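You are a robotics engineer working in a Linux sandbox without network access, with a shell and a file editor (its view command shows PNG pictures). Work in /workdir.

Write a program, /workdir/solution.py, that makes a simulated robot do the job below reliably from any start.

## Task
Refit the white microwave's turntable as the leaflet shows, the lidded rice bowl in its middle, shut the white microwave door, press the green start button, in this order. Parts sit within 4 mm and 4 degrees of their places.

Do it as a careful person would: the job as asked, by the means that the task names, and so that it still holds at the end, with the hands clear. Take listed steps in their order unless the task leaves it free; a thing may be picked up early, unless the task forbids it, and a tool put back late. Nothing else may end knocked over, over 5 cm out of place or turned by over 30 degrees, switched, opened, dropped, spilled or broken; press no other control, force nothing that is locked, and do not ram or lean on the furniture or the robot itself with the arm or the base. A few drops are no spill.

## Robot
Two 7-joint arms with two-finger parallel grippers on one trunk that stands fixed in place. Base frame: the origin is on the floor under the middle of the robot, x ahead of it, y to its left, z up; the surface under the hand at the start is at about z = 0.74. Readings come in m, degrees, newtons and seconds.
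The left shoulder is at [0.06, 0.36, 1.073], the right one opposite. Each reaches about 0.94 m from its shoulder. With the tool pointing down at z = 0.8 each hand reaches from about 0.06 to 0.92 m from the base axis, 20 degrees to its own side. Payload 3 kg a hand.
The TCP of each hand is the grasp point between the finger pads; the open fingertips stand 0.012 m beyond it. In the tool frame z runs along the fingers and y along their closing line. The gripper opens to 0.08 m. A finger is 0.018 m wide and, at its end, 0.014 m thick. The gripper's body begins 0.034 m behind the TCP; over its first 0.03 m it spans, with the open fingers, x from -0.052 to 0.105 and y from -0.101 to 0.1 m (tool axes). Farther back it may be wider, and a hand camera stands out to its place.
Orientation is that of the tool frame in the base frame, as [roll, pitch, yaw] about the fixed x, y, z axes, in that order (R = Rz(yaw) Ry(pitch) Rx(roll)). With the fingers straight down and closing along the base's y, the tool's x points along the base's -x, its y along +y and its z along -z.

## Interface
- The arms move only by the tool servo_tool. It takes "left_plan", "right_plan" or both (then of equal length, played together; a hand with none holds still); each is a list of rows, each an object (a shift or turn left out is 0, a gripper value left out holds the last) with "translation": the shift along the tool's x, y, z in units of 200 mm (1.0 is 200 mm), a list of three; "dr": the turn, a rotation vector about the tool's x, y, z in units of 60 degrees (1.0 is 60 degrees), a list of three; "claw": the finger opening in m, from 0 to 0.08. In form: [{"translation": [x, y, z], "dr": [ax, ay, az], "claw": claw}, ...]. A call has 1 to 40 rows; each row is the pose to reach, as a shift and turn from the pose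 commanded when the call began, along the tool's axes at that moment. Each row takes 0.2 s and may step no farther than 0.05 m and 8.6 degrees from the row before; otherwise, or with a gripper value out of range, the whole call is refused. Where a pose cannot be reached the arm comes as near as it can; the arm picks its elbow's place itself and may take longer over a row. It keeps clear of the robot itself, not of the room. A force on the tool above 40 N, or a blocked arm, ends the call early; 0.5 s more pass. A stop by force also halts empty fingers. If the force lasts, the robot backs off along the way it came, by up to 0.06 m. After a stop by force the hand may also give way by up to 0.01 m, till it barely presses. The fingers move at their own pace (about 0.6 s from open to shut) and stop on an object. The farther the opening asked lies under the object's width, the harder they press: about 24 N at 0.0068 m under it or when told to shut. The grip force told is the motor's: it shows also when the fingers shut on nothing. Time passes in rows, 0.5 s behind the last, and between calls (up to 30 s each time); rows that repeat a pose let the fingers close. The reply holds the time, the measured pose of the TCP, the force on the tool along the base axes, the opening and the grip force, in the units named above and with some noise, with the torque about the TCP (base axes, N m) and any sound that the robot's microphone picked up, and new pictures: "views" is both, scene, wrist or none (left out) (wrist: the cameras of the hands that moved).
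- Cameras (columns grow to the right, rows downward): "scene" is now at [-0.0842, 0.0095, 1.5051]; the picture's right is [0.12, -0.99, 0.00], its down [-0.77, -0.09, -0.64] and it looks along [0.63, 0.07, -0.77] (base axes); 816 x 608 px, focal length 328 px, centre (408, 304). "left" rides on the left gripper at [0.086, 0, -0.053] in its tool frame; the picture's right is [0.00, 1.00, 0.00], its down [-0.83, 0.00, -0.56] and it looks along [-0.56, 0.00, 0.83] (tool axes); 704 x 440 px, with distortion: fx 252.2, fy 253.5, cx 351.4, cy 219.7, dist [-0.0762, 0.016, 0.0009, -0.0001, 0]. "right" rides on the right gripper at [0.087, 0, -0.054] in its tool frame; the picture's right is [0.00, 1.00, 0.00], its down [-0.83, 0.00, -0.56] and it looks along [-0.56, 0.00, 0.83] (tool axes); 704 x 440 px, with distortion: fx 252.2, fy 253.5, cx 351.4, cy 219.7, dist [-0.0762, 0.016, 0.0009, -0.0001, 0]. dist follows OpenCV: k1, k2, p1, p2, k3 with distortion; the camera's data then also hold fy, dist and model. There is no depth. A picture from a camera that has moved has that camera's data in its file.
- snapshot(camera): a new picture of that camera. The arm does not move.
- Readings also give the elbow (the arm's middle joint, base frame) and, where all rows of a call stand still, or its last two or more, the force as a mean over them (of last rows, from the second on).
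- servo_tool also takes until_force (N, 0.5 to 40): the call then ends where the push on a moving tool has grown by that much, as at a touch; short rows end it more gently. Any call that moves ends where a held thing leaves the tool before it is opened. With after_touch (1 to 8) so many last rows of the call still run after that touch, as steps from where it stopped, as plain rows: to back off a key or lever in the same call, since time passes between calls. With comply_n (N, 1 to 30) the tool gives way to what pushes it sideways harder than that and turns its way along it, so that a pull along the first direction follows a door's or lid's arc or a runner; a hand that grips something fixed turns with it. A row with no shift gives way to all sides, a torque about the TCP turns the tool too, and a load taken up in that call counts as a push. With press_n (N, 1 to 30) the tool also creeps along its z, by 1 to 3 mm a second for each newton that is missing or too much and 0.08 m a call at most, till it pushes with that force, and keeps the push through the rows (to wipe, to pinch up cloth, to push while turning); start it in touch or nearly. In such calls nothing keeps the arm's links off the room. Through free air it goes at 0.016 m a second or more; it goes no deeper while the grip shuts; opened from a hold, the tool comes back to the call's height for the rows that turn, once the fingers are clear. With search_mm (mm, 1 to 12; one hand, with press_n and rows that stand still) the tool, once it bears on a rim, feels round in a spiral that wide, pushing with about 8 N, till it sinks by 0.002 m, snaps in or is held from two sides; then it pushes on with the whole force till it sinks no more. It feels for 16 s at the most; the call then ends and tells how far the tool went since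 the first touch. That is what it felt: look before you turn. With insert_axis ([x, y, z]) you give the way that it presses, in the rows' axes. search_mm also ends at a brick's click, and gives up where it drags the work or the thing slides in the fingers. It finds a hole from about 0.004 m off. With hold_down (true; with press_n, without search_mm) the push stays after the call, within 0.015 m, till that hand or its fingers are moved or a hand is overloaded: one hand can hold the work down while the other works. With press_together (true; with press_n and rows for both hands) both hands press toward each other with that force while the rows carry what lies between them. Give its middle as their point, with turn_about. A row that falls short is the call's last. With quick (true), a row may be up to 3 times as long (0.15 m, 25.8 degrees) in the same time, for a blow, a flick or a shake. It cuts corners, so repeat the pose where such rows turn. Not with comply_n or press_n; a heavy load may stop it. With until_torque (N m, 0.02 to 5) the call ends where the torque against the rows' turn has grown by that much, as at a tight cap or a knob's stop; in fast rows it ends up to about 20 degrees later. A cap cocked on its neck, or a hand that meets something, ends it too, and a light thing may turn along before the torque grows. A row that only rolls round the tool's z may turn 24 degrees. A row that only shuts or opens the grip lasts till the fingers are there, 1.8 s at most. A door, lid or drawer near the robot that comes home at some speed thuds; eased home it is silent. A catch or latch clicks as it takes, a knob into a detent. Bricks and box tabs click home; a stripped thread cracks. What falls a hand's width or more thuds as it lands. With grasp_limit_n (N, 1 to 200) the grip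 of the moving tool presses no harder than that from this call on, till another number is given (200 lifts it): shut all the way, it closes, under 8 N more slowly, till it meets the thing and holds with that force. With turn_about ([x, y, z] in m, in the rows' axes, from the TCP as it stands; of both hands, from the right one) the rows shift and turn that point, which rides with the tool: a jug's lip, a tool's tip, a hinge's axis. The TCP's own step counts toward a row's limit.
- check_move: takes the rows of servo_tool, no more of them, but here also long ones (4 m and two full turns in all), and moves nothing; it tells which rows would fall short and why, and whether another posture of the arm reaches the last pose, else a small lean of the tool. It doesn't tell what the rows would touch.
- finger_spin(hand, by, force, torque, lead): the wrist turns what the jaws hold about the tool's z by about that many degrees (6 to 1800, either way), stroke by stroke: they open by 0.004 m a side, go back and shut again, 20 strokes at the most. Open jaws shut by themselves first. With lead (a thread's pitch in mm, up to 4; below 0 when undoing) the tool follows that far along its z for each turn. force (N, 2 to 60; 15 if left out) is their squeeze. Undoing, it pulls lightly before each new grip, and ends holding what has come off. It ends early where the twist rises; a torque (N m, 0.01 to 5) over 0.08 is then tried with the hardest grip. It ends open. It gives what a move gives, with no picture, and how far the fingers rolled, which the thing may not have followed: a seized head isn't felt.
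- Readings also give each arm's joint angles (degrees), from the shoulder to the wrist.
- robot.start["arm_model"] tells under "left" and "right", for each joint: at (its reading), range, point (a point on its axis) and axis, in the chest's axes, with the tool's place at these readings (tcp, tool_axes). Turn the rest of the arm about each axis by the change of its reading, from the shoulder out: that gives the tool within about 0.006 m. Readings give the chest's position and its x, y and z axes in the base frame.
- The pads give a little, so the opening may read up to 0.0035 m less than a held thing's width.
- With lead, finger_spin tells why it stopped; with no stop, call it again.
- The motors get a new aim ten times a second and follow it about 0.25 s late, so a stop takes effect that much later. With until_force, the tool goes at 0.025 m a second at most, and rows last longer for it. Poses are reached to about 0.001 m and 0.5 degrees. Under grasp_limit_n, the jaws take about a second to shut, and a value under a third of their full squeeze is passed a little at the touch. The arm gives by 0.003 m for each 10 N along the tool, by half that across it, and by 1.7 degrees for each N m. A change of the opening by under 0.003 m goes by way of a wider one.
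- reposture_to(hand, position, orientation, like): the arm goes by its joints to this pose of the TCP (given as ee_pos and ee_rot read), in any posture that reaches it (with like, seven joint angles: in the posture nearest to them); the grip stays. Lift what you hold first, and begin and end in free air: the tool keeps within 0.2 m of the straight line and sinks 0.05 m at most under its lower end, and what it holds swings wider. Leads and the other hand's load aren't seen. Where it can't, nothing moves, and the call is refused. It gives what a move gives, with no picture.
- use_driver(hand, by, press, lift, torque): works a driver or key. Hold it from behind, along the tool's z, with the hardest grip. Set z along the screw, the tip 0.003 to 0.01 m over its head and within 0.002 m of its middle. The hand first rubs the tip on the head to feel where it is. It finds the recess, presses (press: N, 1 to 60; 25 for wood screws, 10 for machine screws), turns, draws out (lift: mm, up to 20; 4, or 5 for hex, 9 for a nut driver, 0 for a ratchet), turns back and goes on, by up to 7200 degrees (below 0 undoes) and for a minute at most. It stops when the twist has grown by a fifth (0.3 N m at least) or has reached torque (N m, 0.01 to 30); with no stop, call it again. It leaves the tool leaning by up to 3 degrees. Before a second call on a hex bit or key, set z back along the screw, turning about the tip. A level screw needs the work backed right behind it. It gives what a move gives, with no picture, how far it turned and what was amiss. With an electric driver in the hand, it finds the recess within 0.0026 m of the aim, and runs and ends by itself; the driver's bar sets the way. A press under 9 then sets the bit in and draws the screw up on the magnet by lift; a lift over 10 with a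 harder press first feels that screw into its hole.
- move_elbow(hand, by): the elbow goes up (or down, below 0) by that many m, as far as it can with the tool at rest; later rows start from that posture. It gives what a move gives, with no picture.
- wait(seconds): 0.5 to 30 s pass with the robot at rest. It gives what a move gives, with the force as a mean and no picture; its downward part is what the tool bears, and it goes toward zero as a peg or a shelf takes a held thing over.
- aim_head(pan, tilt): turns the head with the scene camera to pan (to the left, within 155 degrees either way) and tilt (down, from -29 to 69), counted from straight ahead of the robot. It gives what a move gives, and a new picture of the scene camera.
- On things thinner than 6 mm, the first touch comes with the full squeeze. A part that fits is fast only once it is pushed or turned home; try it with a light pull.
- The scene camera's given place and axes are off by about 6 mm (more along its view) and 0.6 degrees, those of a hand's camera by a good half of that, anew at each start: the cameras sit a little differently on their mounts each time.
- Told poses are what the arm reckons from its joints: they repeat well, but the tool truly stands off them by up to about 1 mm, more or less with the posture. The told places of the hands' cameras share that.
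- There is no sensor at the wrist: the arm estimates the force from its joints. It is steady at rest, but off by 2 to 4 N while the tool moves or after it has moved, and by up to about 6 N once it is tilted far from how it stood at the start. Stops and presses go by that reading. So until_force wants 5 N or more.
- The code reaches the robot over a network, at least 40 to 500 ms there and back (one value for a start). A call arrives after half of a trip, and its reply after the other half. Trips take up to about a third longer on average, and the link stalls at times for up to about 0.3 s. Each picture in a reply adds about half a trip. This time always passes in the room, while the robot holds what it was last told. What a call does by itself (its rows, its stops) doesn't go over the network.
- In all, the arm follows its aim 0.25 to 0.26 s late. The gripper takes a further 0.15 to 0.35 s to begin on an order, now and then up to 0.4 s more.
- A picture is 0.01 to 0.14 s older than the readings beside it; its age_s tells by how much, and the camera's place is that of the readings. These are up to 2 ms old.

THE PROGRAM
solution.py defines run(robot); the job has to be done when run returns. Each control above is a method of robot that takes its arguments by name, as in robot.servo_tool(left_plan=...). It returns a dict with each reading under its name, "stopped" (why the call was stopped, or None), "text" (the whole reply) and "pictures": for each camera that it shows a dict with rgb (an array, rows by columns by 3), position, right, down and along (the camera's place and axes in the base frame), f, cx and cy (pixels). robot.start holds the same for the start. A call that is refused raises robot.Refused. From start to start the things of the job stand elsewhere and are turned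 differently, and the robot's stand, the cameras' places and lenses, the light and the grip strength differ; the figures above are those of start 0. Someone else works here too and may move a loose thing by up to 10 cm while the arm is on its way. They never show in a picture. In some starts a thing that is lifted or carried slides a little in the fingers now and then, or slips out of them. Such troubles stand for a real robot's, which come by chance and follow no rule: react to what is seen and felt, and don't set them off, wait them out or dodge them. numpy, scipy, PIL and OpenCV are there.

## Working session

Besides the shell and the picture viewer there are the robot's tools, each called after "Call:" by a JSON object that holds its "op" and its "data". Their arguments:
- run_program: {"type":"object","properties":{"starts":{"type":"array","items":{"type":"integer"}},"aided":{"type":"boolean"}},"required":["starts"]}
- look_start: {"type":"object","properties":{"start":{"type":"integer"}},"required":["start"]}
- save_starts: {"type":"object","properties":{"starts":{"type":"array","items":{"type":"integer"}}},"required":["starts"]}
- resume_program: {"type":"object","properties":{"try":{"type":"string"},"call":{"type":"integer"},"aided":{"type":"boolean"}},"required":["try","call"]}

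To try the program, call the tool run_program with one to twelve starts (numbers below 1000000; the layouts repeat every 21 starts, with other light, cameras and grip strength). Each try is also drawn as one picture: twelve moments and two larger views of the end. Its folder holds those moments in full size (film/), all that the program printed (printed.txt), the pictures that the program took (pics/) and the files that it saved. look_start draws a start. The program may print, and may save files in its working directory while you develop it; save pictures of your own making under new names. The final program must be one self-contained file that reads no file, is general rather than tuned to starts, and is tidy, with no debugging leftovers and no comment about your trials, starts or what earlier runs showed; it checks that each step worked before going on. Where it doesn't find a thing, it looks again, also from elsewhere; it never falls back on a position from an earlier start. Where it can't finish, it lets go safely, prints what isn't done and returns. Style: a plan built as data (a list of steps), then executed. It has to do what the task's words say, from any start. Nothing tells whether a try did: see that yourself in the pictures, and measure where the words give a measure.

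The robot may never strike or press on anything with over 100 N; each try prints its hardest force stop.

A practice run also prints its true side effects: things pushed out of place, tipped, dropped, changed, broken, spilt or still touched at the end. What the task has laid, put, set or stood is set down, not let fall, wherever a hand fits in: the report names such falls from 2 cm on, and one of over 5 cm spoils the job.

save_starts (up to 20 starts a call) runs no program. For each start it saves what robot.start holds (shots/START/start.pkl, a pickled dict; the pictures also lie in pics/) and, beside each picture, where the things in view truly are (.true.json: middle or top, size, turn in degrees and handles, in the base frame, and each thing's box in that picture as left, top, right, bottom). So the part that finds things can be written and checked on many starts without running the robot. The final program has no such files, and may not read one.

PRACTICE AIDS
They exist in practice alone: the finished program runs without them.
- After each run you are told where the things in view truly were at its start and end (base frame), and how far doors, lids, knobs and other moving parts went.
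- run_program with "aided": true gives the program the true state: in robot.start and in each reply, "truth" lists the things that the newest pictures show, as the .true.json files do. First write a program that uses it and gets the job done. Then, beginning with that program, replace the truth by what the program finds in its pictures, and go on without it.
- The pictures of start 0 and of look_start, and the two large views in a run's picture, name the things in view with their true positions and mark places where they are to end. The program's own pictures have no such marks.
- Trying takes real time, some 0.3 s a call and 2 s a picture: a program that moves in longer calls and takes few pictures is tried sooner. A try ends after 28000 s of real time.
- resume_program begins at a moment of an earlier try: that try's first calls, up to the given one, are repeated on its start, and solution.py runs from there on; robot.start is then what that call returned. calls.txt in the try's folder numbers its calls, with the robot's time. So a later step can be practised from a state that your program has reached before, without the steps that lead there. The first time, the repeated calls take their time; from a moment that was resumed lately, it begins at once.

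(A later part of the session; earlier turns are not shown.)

```bash
cd /workdir; ls dev; wc -l dev/*.py
```

```text
a_geom.py
b_view.py
c_things.py
d_cell.py
e_survey.py
f_transfer.py
g_parts.py
l.sh
lib.py
mk.sh
mont.py
old
t1.py
t2.py
t3.py
t4.py
v.py
x1.py
x2.py
x3.py
x_main.py
z_dev.py
  193 dev/a_geom.py
  174 dev/b_view.py
   98 dev/c_things.py
  279 dev/d_cell.py
  112 dev/e_survey.py
  172 dev/f_transfer.py
  181 dev/g_parts.py
  100 dev/lib.py
   10 dev/mont.py
   13 dev/t1.py
   12 dev/t2.py
   11 dev/t3.py
   12 dev/t4.py
    8 dev/v.py
   26 dev/x1.py
   15 dev/x2.py
   15 dev/x3.py
   12 dev/x_main.py
   74 dev/z_dev.py
 1517 total
```

```bash
cd /workdir/dev; cat a_geom.py b_view.py
```

```text
from collections.abc import Callable
from dataclasses import dataclass
from itertools import product

import cv2
import numpy as np
from scipy.spatial.distance import cdist
from scipy.spatial.transform import Rotation

UP = np.array([0.0, 0.0, 1.0])


# ---------------------------------------------------------------- poses

def turn(axis, degrees):
    """Rotation matrix about an axis."""
    axis = np.asarray(axis, float)
    return Rotation.from_rotvec(axis / np.linalg.norm(axis) * np.radians(degrees)).as_matrix()


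def heading(degrees):
    """Level unit vector."""
    a = np.radians(degrees)
    return np.stack([np.cos(a), np.sin(a), 0 * a], -1)


def bearing(vector):
    return np.degrees(np.arctan2(vector[1], vector[0]))


def wrap(degrees, period=360.0):
    return (degrees + period / 2) % period - period / 2


class Pose:
    """A rigid placement: position p and axes R (columns)."""

    def __init__(self, p, R=np.eye(3)):
        self.p, self.R = np.array(p, float), np.array(R, float)

    @staticmethod
    def from_axes(p, axes):
        return Pose(p, Rotation.from_matrix(np.transpose(axes)).as_matrix())

    def __mul__(self, other):
        return Pose(self.p + self.R @ other.p, self.R @ other.R)

    def __add__(self, shift):
        return Pose(self.p + shift, self.R)

    def inverse(self):
        return Pose(-self.R.T @ self.p, self.R.T)

    def apply(self, points):
        return np.asarray(points, float) @ self.R.T + self.p

    def turned(self, axis, degrees, about):
        R = turn(axis, degrees)
        return Pose(about + R @ (self.p - about), R @ self.R)

    def rotvec_to(self, other):
        return Rotation.from_matrix(self.R.T @ other.R).as_rotvec()

    def steps_to(self, other, stride, degrees):
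        """Evenly spaced poses on the straight way to another pose, that one included."""
        w = self.rotvec_to(other)
        n = int(np.ceil(max(np.linalg.norm(other.p - self.p) / stride,
                            np.degrees(np.linalg.norm(w)) / degrees, 1)))
        return [Pose(self.p + (other.p - self.p) * k / n,
                     self.R @ Rotation.from_rotvec(w * k / n).as_matrix()) for k in range(1, n + 1)]

    @property
    def yaw(self):
        return np.degrees(np.arctan2(self.R[1, 0] - self.R[0, 1], self.R[0, 0] + self.R[1, 1]))

    @property
    def heading(self):
        return bearing(self.R[:, 2])

    @property
    def tilt(self):
        return np.degrees(np.arccos(np.clip(self.R[2, 2], -1, 1)))


def level(p, yaw=0.0):
    return Pose(p, turn(UP, yaw))


def tool(p, yaw, dip, roll=0.0):
    """Tool pose that points along a heading, dip degrees under level; at roll 0 the camera is on top."""
    ahead, d = heading(yaw), np.radians(dip)
    z = ahead * np.cos(d) - UP * np.sin(d)
    x = ahead * np.sin(d) + UP * np.cos(d)
    return Pose(p, np.c_[x, np.cross(z, x), z] @ turn(UP, roll))


# ---------------------------------------------------------------- the arm's shape and reach

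def ball_grid(xs, ys, zs, radius):
    return [(x, y, z, radius) for x, y, z in product(xs, ys, zs)]


HAND_BALLS = np.array(
    ball_grid((-.01, .01), np.linspace(-.09, .09, 7), (-.048,), .012)           # palm
    + ball_grid((0,), np.linspace(-.079, .079, 7), (-.066, -.092), .025)        # body
    + ball_grid((0,), (-.07, .07), (-.12,), .024)                               # plug and guiding grip
    + ball_grid((0,), (0,), (-.125, -.15, -.175, -.2, -.225, -.245), .046)      # wrist
    + ball_grid((-.047,), (-.008, .008), (-.05,), .007)                         # block on the back
    + ball_grid((-.04,), (0,), (-.066, -.088), .017)
    + ball_grid((.103,), (-.008, .008), (-.067,), .008)                         # camera and bracket
    + ball_grid((.093,), (-.008, .008), (-.053,), .008)
    + [(.092, 0, -.066, .018), (.06, 0, -.08, .013), (0, 0, -.08, .034)])


def finger_balls(opening):
    sides = np.array([-1, 1])
    return np.array(ball_grid((0,), sides * (opening / 2 + .006), (.003,), .009)
                    + ball_grid((0,), sides * (opening / 2 + .015), (-.022,), .012))


def placed(balls, pose):
    return np.c_[pose.apply(balls[:, :3]), balls[:, 3]]


def carried(balls, p, R):
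    """Balls (x, y, z, radius) of a body, at many of its placements."""
    centres = p[:, None] + balls[:, :3] @ R.transpose(0, 2, 1)
    return np.concatenate([centres, np.broadcast_to(balls[:, 3:], (len(p), len(balls), 1))], 2)


class Chain:
    """Kinematics of one arm, for many postures at once (joint angles in degrees)."""

    def __init__(self, model, chest, inward):
        self.zero = np.array(model["at"])
        self.low, self.high = np.array(model["range"]).T
        self.points = chest.apply(model["point"])
        axes = np.array(model["axis"]) @ chest.R.T
        self.axes = axes / np.linalg.norm(axes, axis=1)[:, None]
        self.skews = [np.cross(np.eye(3), a) for a in self.axes]
        self.tcp = chest * Pose.from_axes(model["tcp"], model["tool_axes"])
        self.inward = inward

    def frames(self, Q):
        """Tool positions, tool axes, joint points and joint axes."""
        angles = np.radians(Q - self.zero)[:, :, None, None]
        R, t = np.tile(np.eye(3), (len(Q), 1, 1)), np.zeros((len(Q), 3))
        points, axes = [], []
        for i, K in enumerate(self.skews):
            points.append(R @ self.points[i] + t)
            axes.append(R @ self.axes[i])
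            R = R @ (np.eye(3) + np.sin(angles[:, i]) * K + (1 - np.cos(angles[:, i])) * (K @ K))
            t = points[-1] - R @ self.points[i]
        return R @ self.tcp.p + t, R @ self.tcp.R, np.stack(points, 1), np.stack(axes, 1)

    def pose(self, q):
        p, R, _, _ = self.frames(np.array([q], float))
        return Pose(p[0], R[0])

    def approach(self, Q, goal, rounds):
        """Least-motion steps toward a pose, as the arm itself takes them; gives postures and misses."""
        for _ in range(rounds):
            p, R, points, axes = self.frames(Q)
            error = np.c_[goal.p - p, Rotation.from_matrix(goal.R @ R.transpose(0, 2, 1)).as_rotvec()]
            Jt = np.concatenate([np.cross(axes, p[:, None] - points), axes], 2)
            step = (Jt @ np.linalg.solve(Jt.transpose(0, 2, 1) @ Jt + 1e-5 * np.eye(6), error[..., None]))[..., 0]
            Q = Q + np.degrees(step / np.maximum(1, np.abs(step).max(1) / 0.4)[:, None])
        return Q, np.linalg.norm(error, axis=1)

    def slack(self, Q):
        """Degrees left to the nearest joint limit."""
        return np.minimum(Q - self.low, self.high - Q).min(-1)

    def postures(self, goal, count=120):
        """A spread of elbow-up postures that reach a pose."""
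        seeds = np.random.default_rng(0).uniform([-60, -20, -100, 50, -160, -25, -200],
                                                 [120, 90, 100, 150, 160, 70, 110], (count, 7))
        Q, miss = self.approach(seeds, goal, 25)
        Q[:, 6] = wrap(Q[:, 6] + 45) - 45
        Q = Q[(miss < 1e-3) & (self.slack(Q) > 1.5) & (np.abs(Q[:, 2]) < 125)]
        return Q[np.unique(np.round(Q / 10), axis=0, return_index=True)[1]]

    def links(self, Q):
        """Balls that cover the arm from the upper arm to the wrist."""
        _, _, points, axes = self.frames(Q)
        elbow, wrist, fore = points[:, 3], points[:, 5], axes[:, 4] * self.inward
        across, side = axes[:, 3], axes[:, 5] * self.inward
        balls = [(elbow + across * s, .065) for s in (-.05, .05)]
        balls += [((points[:, 1] + 3 * points[:, 2]) / 4, .07)]
        balls += [(wrist - fore * back + side * out, radius) for back, out, radius in (
            (.33, 0, .06), (.27, 0, .06), (.22, 0, .06), (.18, .04, .055), (.13, .075, .038),
            (.09, .085, .036), (.05, .085, .04), (0, .08, .05), (0, .04, .052), (0, -.01, .052))]
        return np.stack([np.c_[centres, np.full(len(Q), radius)] for centres, radius in balls], 1)


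# ---------------------------------------------------------------- matching outlines to pictures

def line(*corners, step=0.004):
    """An outline is an array of short segments; this one runs through the corners."""
    points = [np.array(corners[0], float)]
    for corner in corners[1:]:
        count = int(np.ceil(np.linalg.norm(corner - points[-1]) / step))
        points += list(np.linspace(points[-1], corner, count + 1)[1:])
    return np.stack([points[:-1], points[1:]], 1)


def circle(radius, z, count=48, centre=(0, 0)):
    points = radius * heading(np.linspace(0, 360, count + 1)) + (*centre, z)
    return np.stack([points[:-1], points[1:]], 1)


def threefold(outline):
    return np.concatenate([outline @ turn(UP, a).T for a in (0, 120, 240)])


def tube(spine, radius, eye):
    """The outline of a round rod, seen from a point."""
    across = np.cross(spine[:, 1] - spine[:, 0], eye - spine[:, 0])[:, None]
    across *= radius / np.linalg.norm(across, axis=2, keepdims=True)
    return np.concatenate([spine + across, (spine - across)[:, ::-1]])


def silhouette(profile, eye, count=120):
    """The outline of a turned body with these (radius, height) corners, seen from a point."""
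    points = np.concatenate([circle(radius, z, 120)[:, 0] for radius, z in profile])
    rays = (points - eye) @ Rotation.align_vectors([-eye], [UP])[0].as_matrix()
    flat = rays[:, :2] / rays[:, 2:]
    hull = cv2.convexHull(np.float32(flat), clockwise=True, returnPoints=False).ravel()
    hull = np.append(hull, hull[0])
    run = np.append(0, np.cumsum(np.linalg.norm(np.diff(flat[hull], axis=0), axis=1)))
    even = np.stack([np.interp(np.linspace(0, run[-1], count + 1), run, axis) for axis in points[hull].T], 1)
    return np.stack([even[:-1], even[1:]], 1)


def nudged(pose, offsets):
    """Positions and axes of a pose after each offset: a shift, and a turn vector in degrees."""
    return pose.p + offsets[:, :3], Rotation.from_rotvec(offsets[:, 3:], degrees=True).as_matrix() @ pose.R


HUES = {"blue": (-1, 0, 1), "yellow": (.5, .5, -1), "green": (-1, 1, 0)}


class View:
    """A picture with its camera's pose (x right, y down, z ahead)."""

    def __init__(self, picture, camera, screens):
        self.rgb = np.asarray(picture["rgb"], np.float32)
        self.camera, self.screens = camera, screens
        self.focal = np.float32([picture["f"], picture.get("fy", picture["f"])])
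        self.centre = np.float32([picture["cx"], picture["cy"]])
        self.distortion = [float(k) for k in picture.get("dist", [0] * 5)]
        self.fields = {}

    def project(self, points):
        local = np.float32((points - self.camera.p) @ self.camera.R)
        depth = np.maximum(local[..., 2], 1e-3)
        x, y = local[..., 0] / depth, local[..., 1] / depth
        k1, k2, p1, p2, k3 = self.distortion
        r2 = np.minimum(x * x + y * y, 9)
        gain = 1 + r2 * (k1 + r2 * (k2 + r2 * k3)) + 2 * p1 * y + 2 * p2 * x
        return np.stack([x * gain + p2 * r2, y * gain + p1 * r2], -1) * self.focal + self.centre

    def visible(self, outline, pose):
        """Those segments of an outline that are in the picture and hidden by neither fingers nor furniture."""
        points = pose.apply(outline.mean(1))
        pixels = self.project(points)
        rays = points[:, None] + (self.camera.p - points)[:, None] * np.linspace(.04, .8, 30)[:, None]
        shown = (self.screens.gap(np.pad(rays, ((0, 0), (0, 0), (0, 1)))) > 0) & (
            (pixels > 4) & (pixels < np.array(self.rgb.shape[1::-1]) - 8)).all(1)
        return outline[shown] if shown.mean() > .2 else outline

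    def channel(self, tint):
        """The picture as brightness, or as how strongly each pixel leans to a colour."""
        if tint in HUES:
            return np.clip(self.rgb @ np.float32(HUES[tint]) / (self.rgb.max(2) + 15), 0, .6)
        return np.sqrt(self.rgb + 8)

    def edges(self, tint, blur):
        """Per pixel: the edge's strength (0 to 1) as a vector at twice its angle, and the gradient."""
        if (tint, blur) not in self.fields:
            gx, gy = gradients(self.channel(tint), blur)
            doubled = np.dstack([(gy * gy - gx * gx).sum(2), (-2 * gx * gy).sum(2)])
            size = np.sqrt(np.linalg.norm(doubled, axis=2, keepdims=True)) + 1e-6
            doubled /= size * (size + (.03 / blur if tint in HUES else 2 * np.median(size)))
            if tint == "glass":
                gx, gy = gradients(self.rgb @ np.float32((-.7, 1, -.3)) / (self.rgb.max(2) + 15), 2.5)
            self.fields[tint, blur] = np.dstack([doubled, gx.sum(2), gy.sum(2)])
        return self.fields[tint, blur]

    def trace(self, segments):
        """Middles and unit directions of segments in the picture."""
        ends = self.project(segments)
        along = ends[..., 1, :] - ends[..., 0, :]
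        return ends.mean(-2), along / (np.linalg.norm(along, axis=-1, keepdims=True) + 1e-9)

    def support(self, pixels, along, tint, blur):
        """How well the picture's edges run in these directions, from -1 to 1; a tint must be on their left."""
        field = sample(self.edges(tint, blur), pixels)
        u, v = along[..., 0], along[..., 1]
        match = field[..., 0] * (u * u - v * v) + field[..., 1] * 2 * u * v
        return match * np.where(field[..., 2] * v > field[..., 3] * u, 1, .35) if tint else match

    def scores(self, outline, pose, offsets, tint=None, blur=1.0):
        """Mean support of an outline at each offset from a pose."""
        means = []
        for first in range(0, len(offsets), 2000):
            p, R = nudged(pose, offsets[first:first + 2000])
            points = p[:, None] + outline.reshape(-1, 3) @ R.transpose(0, 2, 1)
            means.append(self.support(*self.trace(points.reshape(len(p), -1, 2, 3)), tint, blur).mean(1))
        return np.concatenate(means)

    def pulls(self, outline, pose, spread, reach, tint):
        """Per segment: pixels to the edge nearby, that edge's strength, and pixels moved by each spread."""
        pixels, along = self.trace(pose.apply(outline))
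        normal = along[:, ::-1] * (1, -1)
        steps = np.linspace(-reach, reach, 41)
        probes = pixels[:, None] + steps[:, None] * normal[:, None]
        strength = np.maximum(self.support(probes, along[:, None], tint, 1.0), 1e-3)
        strength = strength / (1 - .9 * strength)
        peak = steps[np.argmax(strength / (1 + (steps / reach) ** 2), 1)]
        weights = strength ** 3 * (np.abs(steps - peak[:, None]) < 1.2)
        p, R = nudged(pose, np.diag(spread) / 10)
        moved = np.array([self.trace(Pose(*nudge).apply(outline))[0] for nudge in zip(p, R)])
        return (weights @ steps / weights.sum(1), np.minimum(strength.max(1), 1),
                ((moved - pixels) * normal).sum(2).T * 10)


def gradients(image, blur):
    smooth = cv2.GaussianBlur(image, (0, 0), blur)
    return [np.atleast_3d(cv2.Scharr(smooth, -1, i, 1 - i)) / 32 for i in (1, 0)]


def sample(image, pixels):
    return cv2.remap(image, np.float32(pixels), None, cv2.INTER_LINEAR)


def settle(view, outline, pose, spread, tint=None, reaches=(5, 4, 3, 2.5, 2, 2)):
    """Draws an outline onto the edges near it, as far as the spread (m, degrees) makes likely."""
    spread, x, fitted = np.array(spread, float), np.zeros(6), pose
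    for reach in reaches:
        gaps, strength, J = view.pulls(outline, fitted, spread, reach, tint)
        step = np.zeros(6)
        for _ in range(4):
            weights = strength ** 2 / (1 + ((gaps - J @ step) / (reach / 4)) ** 2)
            step = np.linalg.solve(J.T * weights @ J + np.eye(6), J.T * weights @ gaps - x)
        x = x + step
        p, R = nudged(pose, np.array([x * spread]))
        fitted = Pose(p[0], R[0])
    return fitted, view.scores(outline, fitted, np.zeros((1, 6)), tint)[0]


def search(view, outline, pose, offsets, spread, tint=None, blur=1.5, tries=4):
    """Settles an outline from the most promising offsets; gives the best pose and its score."""
    scores, fits = view.scores(outline, pose, offsets, tint, blur), []
    for _ in range(tries):
        best = offsets[[np.argmax(scores)]]
        p, R = nudged(pose, best)
        fits.append(settle(view, outline, Pose(p[0], R[0]), spread, tint, (3, 2.5, 2, 2, 2)))
        scores[(np.abs(offsets - best) <= spread).all(1)] = -1
    return max(fits, key=lambda fit: fit[1])


def grid(**spans):
    """Offsets on a grid; each of x, y, z, roll, pitch, yaw may be given as (half range, step)."""
    axes = [spans.get(name, (0, 1)) for name in ("x", "y", "z", "roll", "pitch", "yaw")]
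    values = [np.arange(-round(half / step), round(half / step) + 1) * step for half, step in axes]
    return np.stack(np.meshgrid(*values), -1).reshape(-1, 6).astype(float)
```

```bash
cd /workdir/dev; cat c_things.py d_cell.py
```

```text
# ---------------------------------------------------------------- the things of the job
# The room's frame has its origin on the ground under the drive shaft, with x into the cavity.
# A part's frame has its origin in the middle of its underside, with x along a lobe or a wheel.

COUNTER, FLOOR, CEILING = .74, .782, 1.0
FRONT, PANEL = -.131, -.163
START_BUTTON = np.array([-.169, -.245, .812])
HINGE = np.array([-.161, .168, .89])

FURNITURE = np.array([
    [(FRONT, -.28, .76), (.16, .168, FLOOR)],       # cavity floor
    [(FRONT, -.28, CEILING), (.16, .168, 1.02)],    # roof
    [(FRONT, .151, .76), (.16, .168, 1.02)],        # left wall
    [(FRONT, -.28, .76), (.16, -.151, 1.02)],       # right wall
    [(.135, -.28, .76), (.16, .168, 1.02)],         # back wall
    [(PANEL, -.28, .76), (0, -.169, 1.02)],         # panel
    [(-.17, -.263, .8), (0, -.185, .824)],          # buttons
    [(-.183, -.247, .866), (0, -.199, .914)],       # dial
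    [(-.11, -.3, 1.02), (.15, .17, 1.29)],          # leaflet
    [(-.42, -.8, 0), (.5, -.602, 3)],               # side wall of the room
    [(-.4, .23, 0), (.5, 2, .93)],                  # sink unit
    [(-.385, -.33, 0), (.5, .23, COUNTER)],
    [(-.275, -.6, 0), (.5, 0, COUNTER)]])
OPEN_DOOR = np.array([[(-.498, .136, .76), (-.161, .168, 1.02)], [(-.48, .136, .79), (-.452, .213, .99)]])
SHUT_DOOR = np.array([[(-.163, -.169, .76), (FRONT, .168, 1.02)], [(-.208, -.151, .79), (FRONT, -.123, .99)]])


def upright(x, ys, zs, step=.01):
    """Outline of a rectangle that faces the robot."""
    return line(*[(x, ys[i], zs[k]) for i, k in ((0, 0), (0, 1), (1, 1), (1, 0), (0, 0))], step=step)


PANEL_OUTLINE = upright(PANEL, (-.1795, -.268), (.7705, 1.003))
MOUTH_OUTLINE = upright(FRONT, (-.151, .151), (FLOOR, CEILING), .015)
MICROWAVE_OUTLINE = np.concatenate([PANEL_OUTLINE, MOUTH_OUTLINE])
SHAFT_TOP = np.array([0, 0, .79])


def pad_outline(opening):
    """The edges of both finger pads that the hand's camera sees, in the tool frame."""
    edges = [((8.7, 9.2, -5), (8.7, 9.2, 8)), ((8, 7.95, -6.3), (-7, 7.95, -6.3)),
             ((8.7, 2, 9), (8.7, 8.5, 9)), ((-8.7, 2, -6), (-8.7, 7.5, -6))]
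    pad = np.concatenate([line(*ends, step=1) for ends in edges]) / 1000 + (0, opening / 2, 0)
    return np.concatenate([pad, pad * (1, -1, 1)])


def hoop(radius, z, thickness, count):
    return [(*(radius * heading(a) + UP * z), thickness) for a in np.linspace(0, 360, count, endpoint=False)]


@dataclass(eq=False)
class Part:
    name: str
    radius: float
    rest: float                 # height of its underside where it waits
    seat: float                 # and where it belongs
    balls: np.ndarray
    body: Callable              # the outline that it is found by, from an eye point in its frame
    marks: Callable = None      # the outline that tells its yaw; it repeats every third of a turn
    tint: str = None
    least_score: float = .3

    def outline(self, view, pose):
        eye = pose.inverse().apply(view.camera.p)
        marks = [self.marks(eye)] if self.marks not in (None, self.body) and eye[2] > .05 else []
        return view.visible(np.concatenate([self.body(eye), *marks]), pose)


def lobes(eye):
    return threefold(line((7, -4.3, 11), (17, -4.3, 11), (19.4, 0, 11), (17, 4.3, 11), (7, 4.3, 11), step=2.5) / 1000)


def band(eye):
    return np.concatenate([circle(.0865, .0095), circle(.0808, .0095)[:, ::-1]])


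def wheels(eye):
    return tube(threefold(line((.089, 0, .007), (.096, 0, .007), step=.002)), .007, eye)


def hub(eye):
    return np.concatenate([circle(.022, -.001, 24), threefold(circle(.005, -.002, 10, (-.0155, 0)))])


COUPLER = Part("drive coupler", .02, COUNTER, FLOOR, np.array(hoop(.014, .008, .005, 3)),
               lobes, lobes, "bright", least_score=.5)
RING = Part("roller ring", .097, COUNTER, FLOOR, np.array(hoop(.0835, .0075, .004, 60) + hoop(.092, .009, .0055, 3)),
            band, wheels, "bright")
PLATE = Part("glass turntable", .1225, .78, .796, np.array(hoop(.117, .011, .006, 48) + hoop(.09, .007, .004, 16)),
             lambda eye: silhouette(((.105, 0), (.1225, .0103), (.1205, .0147)), eye), hub, "glass")
BOWL = Part("rice bowl", .0605, COUNTER, .8006, np.array(hoop(.052, .046, .01, 24) + hoop(.03, .023, .02, 8)),
            lambda eye: circle(.048, .0265), tint="yellow")
LID = Part("lid", .064, COUNTER, .85,
           np.array(hoop(.06, .007, .004, 36) + hoop(.035, .009, .005, 12) + [(0, 0, .026, .011)]),
           lambda eye: circle(.0635, .0075), tint="blue")
PARTS = (COUPLER, RING, PLATE, BOWL, LID)


# ---------------------------------------------------------------- moving the robot

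PARKED = np.array([0.0, -50, 0, 125, 0, 105, 90])
ROOMY = .012


class Trouble(Exception):
    """A step did not work out."""


class Obstacles:
    """Boxes, upright posts (x, y, top, radius) and balls to keep clear of."""

    def __init__(self, boxes, posts, balls):
        self.boxes, self.posts, self.balls = np.float32(boxes), posts, balls

    def gap(self, balls):
        """Least clearance of each set of balls."""
        centres = np.float32(balls[..., :3]).reshape(-1, 3)
        x, y, z = (np.maximum(self.boxes[:, 0, i, None] - c, c - self.boxes[:, 1, i, None])
                   for i, c in enumerate(centres.T))
        gaps = [outside(x, y, z),
                outside(cdist(self.posts[:, :2], centres[:, :2]) - self.posts[:, 3:],
                        centres[:, 2] - self.posts[:, 2:3]),
                cdist(self.balls[:, :3], centres) - self.balls[:, 3:]]
        return (np.concatenate(gaps).min(0).reshape(balls.shape[:-1]) - balls[..., 3]).min(-1)

    def gap_along(self, balls, poses):
        """Least clearance of a body over some placements."""
        return self.gap(carried(balls, np.array([k.p for k in poses]), np.array([k.R for k in poses]))).min()


def outside(*excesses):
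    """Signed distance to a solid, from how far a point lies beyond it along each of its axes."""
    return np.sqrt(sum(np.maximum(e, 0) ** 2 for e in excesses)) + np.minimum(np.max(excesses, 0), 0)


def dense(way, stride=.02, degrees=6):
    return [way[0]] + [pose for a, b in zip(way, way[1:]) for pose in a.steps_to(b, stride, degrees)]


class Cell:
    """The robot, and what it knows of the room."""

    def __init__(self, robot):
        self.robot = robot
        self.readings = dict(robot.start)
        self.places = {}
        self.door = OPEN_DOOR
        self.left, self.right = self.arms = Arm(self, "left"), Arm(self, "right")
        self.stand_at(Pose((0, 0, 0)))

    def stand_at(self, base):
        """Sets where the robot's base is in the room's frame."""
        self.base = base
        chest = base * Pose.from_axes(self.readings["chest position"], self.readings["chest axes"])
        for arm, inward in zip(self.arms, (-1, 1)):
            arm.chain = Chain(self.readings["arm_model"][arm.name], chest, inward)
        self.posts = np.array([(*(arm.chain.points[1] + UP * .06), .1) for arm in self.arms]
                              + [(*base.apply((-.14, 0, 1.6)), .03), (*base.apply((-2, 0, .74)), 2.19)])

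    def call(self, control, **arguments):
        try:
            reply = getattr(self.robot, control)(**arguments)
        except self.robot.Refused as refusal:
            raise Trouble(f"{control} was refused: {refusal}") from None
        self.readings.update(reply)
        return reply

    def obstacles(self, without=(), balls=np.empty((0, 4))):
        parts = [placed(part.balls, place) for part, place in self.places.items() if part not in without]
        return Obstacles(np.concatenate([FURNITURE, self.door]), self.posts, np.concatenate([balls, *parts]))


class Arm:
    JOINT_WEIGHTS = np.array([1, 1, .8, .8, .5, .4, .25])

    def __init__(self, cell, name):
        self.cell, self.name = cell, name
        self.chain = None
        self.mount_error = Pose((0, 0, 0))
        self.load = None        # the part in the fingers
        self.hold = None        # and its pose in the tool frame

    def read(self, key):
        return np.array(self.cell.readings[f"{self.name}_{key}"], float)

    @property
    def pose(self):
        R = Rotation.from_euler("xyz", self.read("ee_rot"), degrees=True).as_matrix()
        return self.cell.base * Pose(self.read("ee_pos"), R)

    @property
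    def posture(self):
        return self.read("joint angles")

    @property
    def opening(self):
        return float(self.read("opening"))

    @property
    def other(self):
        return self.cell.left if self is self.cell.right else self.cell.right

    def look(self):
        picture = self.cell.call("snapshot", camera=self.name)["pictures"][self.name]
        told = Pose.from_axes(picture["position"], [picture[axis] for axis in ("right", "down", "along")])
        fingers = placed(finger_balls(self.opening + .01) + (0, 0, 0, .002), self.pose)
        return View(picture, self.pose * self.mount_error * self.pose.inverse() * self.cell.base * told,
                    self.cell.obstacles(PARTS, fingers))

    # -- moves of the tool

    def servo(self, poses, claws=None, **options):
        """Plays one row per pose; gives the reason for a stop, if any."""
        origin = self.pose
        for first in range(0, len(poses), 40):
            rows = [{"translation": (origin.inverse().apply(pose.p) / .2).tolist(),
                     "dr": (np.degrees(origin.rotvec_to(pose)) / 60).tolist()} for pose in poses[first:first + 40]]
            if claws is not None:
                for row, claw in zip(rows, np.broadcast_to(claws, len(poses))[first:]):
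                    row["claw"] = float(claw)
            stopped = self.cell.call("servo_tool", **{f"{self.name}_plan": rows}, **options)["stopped"]
            if stopped:
                return stopped
            origin = poses[first + len(rows) - 1]
        return None

    def move(self, *goals, stride=.03, degrees=7, claw=None, **options):
        """Goes through free air on straight lines."""
        stopped = self.servo(dense([self.pose, *goals], stride, degrees)[1:] + [goals[-1]], claw, **options)
        if stopped or np.linalg.norm(self.pose.p - goals[-1].p) > .012:
            raise Trouble(f"the {self.name} arm did not get through: {stopped or 'out of reach'}")

    def touch(self, goal, force=6, stride=.003):
        """Creeps toward a pose; tells whether it met something."""
        return bool(self.servo(self.pose.steps_to(goal, stride, 2), until_force=force))

    def grip(self, opening, force=200):
        self.servo([self.pose] * 3, opening, grasp_limit_n=force)

    # -- planning

    def obstacles(self, without=()):
        other = self.other
        return self.cell.obstacles((*without, self.load), other.balls(other.posture[None])[0])

    def hand_balls(self):
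        """Balls that cover the hand and its load, in the tool frame."""
        load = [placed(self.load.balls, self.hold)] if self.load else []
        return np.concatenate([HAND_BALLS, finger_balls(self.opening), *load])

    def balls(self, Q):
        return np.concatenate([self.chain.links(Q), carried(self.hand_balls(), *self.chain.frames(Q)[:2])], 1)

    def follow(self, Q, way, obstacles):
        """Runs postures along a way; gives those that get through and the least room each had."""
        room = np.full(len(Q), np.inf)
        for pose in dense(way):
            if len(Q):
                Q, miss = self.chain.approach(Q, pose, 2)
                room = np.min([room, obstacles.gap(self.chain.links(Q)), .002 * (self.chain.slack(Q) + 1)], 0)
                alive = (room > 0) & (miss < .01)
                Q, room = Q[alive], room[alive]
        return Q, room

    def plan(self, way, obstacles):
        """The least room that the arm has on a way, and the posture to begin it in."""
        Q, room = self.follow(self.chain.postures(way[-1]), way[::-1], obstacles)
        if not len(Q):
            return 0.0, None
        best = np.argmax(np.minimum(room, .025) - 2e-5 * np.abs(Q - self.posture) @ self.JOINT_WEIGHTS)
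        return room[best], Q[best]

    def route(self, goal, stride):
        """Postures that lead to another one, clear of the room (two random trees, then shortcuts)."""
        obstacles, ends = self.obstacles(), np.array([self.posture, goal])
        end_gaps = obstacles.gap(self.balls(ends)) - .003

        def length(change):
            return np.linalg.norm(change * self.JOINT_WEIGHTS, axis=-1)

        def advance(a, b):
            Q = np.linspace(a, b, int(length(a - b) / 2.5) + 2)
            needed = np.minimum(.03, (end_gaps + .0006 * length(Q[:, None] - ends)).min(1))
            free = obstacles.gap(self.balls(Q)) > needed
            return (b, True) if free.all() else (Q[max(np.argmin(free) - 1, 0)], False)

        random = np.random.default_rng(stride)
        trees = [[[ends[0]]], [[ends[1]]]]
        joined = advance(*ends)[1]
        for k in range(500):
            if joined:
                break
            aim = ends[0] + (ends[1] - ends[0]) * random.random() + (0, -20, 0, 0, 0, 15, 0)
            aim = np.clip(aim + random.normal(size=7) * min(15 + k / 5, 50), self.chain.low + 4, self.chain.high - 4)
            for tree in (trees[k % 2], trees[1 - k % 2]):
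                branch = min(tree, key=lambda branch: length(branch[-1] - aim))
                aim, joined = advance(branch[-1], aim)
                tree.append(branch + [aim])
        if not joined:
            raise Trouble(f"the {self.name} arm found no free way")
        way = trees[0][-1] + trees[1][-1][::-1]
        way = way[:1] + [q for a, b in zip(way, way[1:]) for q in np.linspace(a, b, 5)[1:]]
        stops, i = [], 0
        while i < len(way) - 1:
            k = next(k for k in range(len(way) - 1, i, -1) if k == i + 1 or advance(way[i], way[k])[1])
            stops += list(np.linspace(way[i], way[k], int(length(way[i] - way[k]) / stride) + 2)[1:])
            i = k
        return stops

    def travel(self, goal):
        """Goes by the joints to a posture."""
        for stride in (55, 35, 70, 22, 45, 28):
            for q in self.route(goal, stride):
                pose = self.cell.base.inverse() * self.chain.pose(q)
                angles = Rotation.from_matrix(pose.R).as_euler("xyz", degrees=True)
                try:
                    reply = self.cell.call("reposture_to", hand=self.name, position=pose.p.tolist(),
                                           orientation=angles.tolist(), like=q.tolist())
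                except Trouble:
                    break
                if reply["stopped"]:
                    raise Trouble(f"the {self.name} arm did not get through: {reply['stopped']}")
                if np.abs(self.posture - q).max() > 20:
                    break
            else:
                return
        raise Trouble(f"the {self.name} arm could not take up its posture")

    def openings_near(self, pose):
        """Poses in open air that the hand reaches from a pose on a straight line, the best first."""
        shifts = np.array(list(product(np.arange(0, -.3, -.04), (0, -.04, .04), (0, .02, .05, .09, .14))))
        p = (pose.p + np.linspace(0, 1, 9)[:, None, None] * shifts).reshape(-1, 3)
        gaps = self.obstacles().gap(carried(self.hand_balls(), p, pose.R[None])).reshape(9, -1)
        merit = np.minimum(gaps[-1], .04) - .05 * np.linalg.norm(shifts, axis=1)
        free = gaps.min(0) > min(gaps[0, 0] - .001, .008)
        return [pose + shift for shift in shifts[free][np.argsort(-merit[free])][:25:5]]

    def way_out(self):
        exits = (pose for pose in self.openings_near(self.pose) if self.glides([pose], [], self.obstacles(), 0))
        return next(exits, self.pose)

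    def go(self, *way, without=()):
        """Goes to the first pose of a way, in a posture in which the arm can follow the rest."""
        obstacles = self.obstacles(without)
        if self.glides(way[:1], way[1:], obstacles, ROOMY):
            return self.move(way[0])
        room, posture, entry = 0, None, None
        for pose in self.openings_near(way[0]):
            if room < ROOMY and (planned := self.plan([pose, *way], obstacles))[0] > room:
                (room, posture), entry = planned, pose
        if posture is None:
            raise Trouble(f"the {self.name} arm has no room for its move")
        enough = min(.7 * room, ROOMY)
        if self.glides(way[:1], way[1:], obstacles, enough):
            return self.move(way[0])
        leave = self.way_out()
        if self.glides([leave, entry, way[0]], way[1:], obstacles, enough):
            return self.move(leave, entry, way[0])
        self.move(leave)
        self.travel(posture)
        self.move(way[0])

    def glides(self, lead, rest, obstacles, enough):
        """Whether straight moves through some poses are free, and leave the arm enough room for the rest."""
        here, hand, around = self.pose, self.hand_balls(), self.obstacles()
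        needed = min(around.gap_along(hand, [here, lead[-1]]) - .002, .015)
        if around.gap_along(hand, dense([here, *lead])) < needed:
            return False
        Q, _ = self.follow(self.posture[None], dense([here, *lead])[1:], around)
        return (self.follow(Q, [lead[-1], *rest], obstacles)[1] > enough).any()

    def park(self):
        if np.abs(self.posture - PARKED).max() > 8:
            self.move(self.way_out())
            self.travel(PARKED)
```

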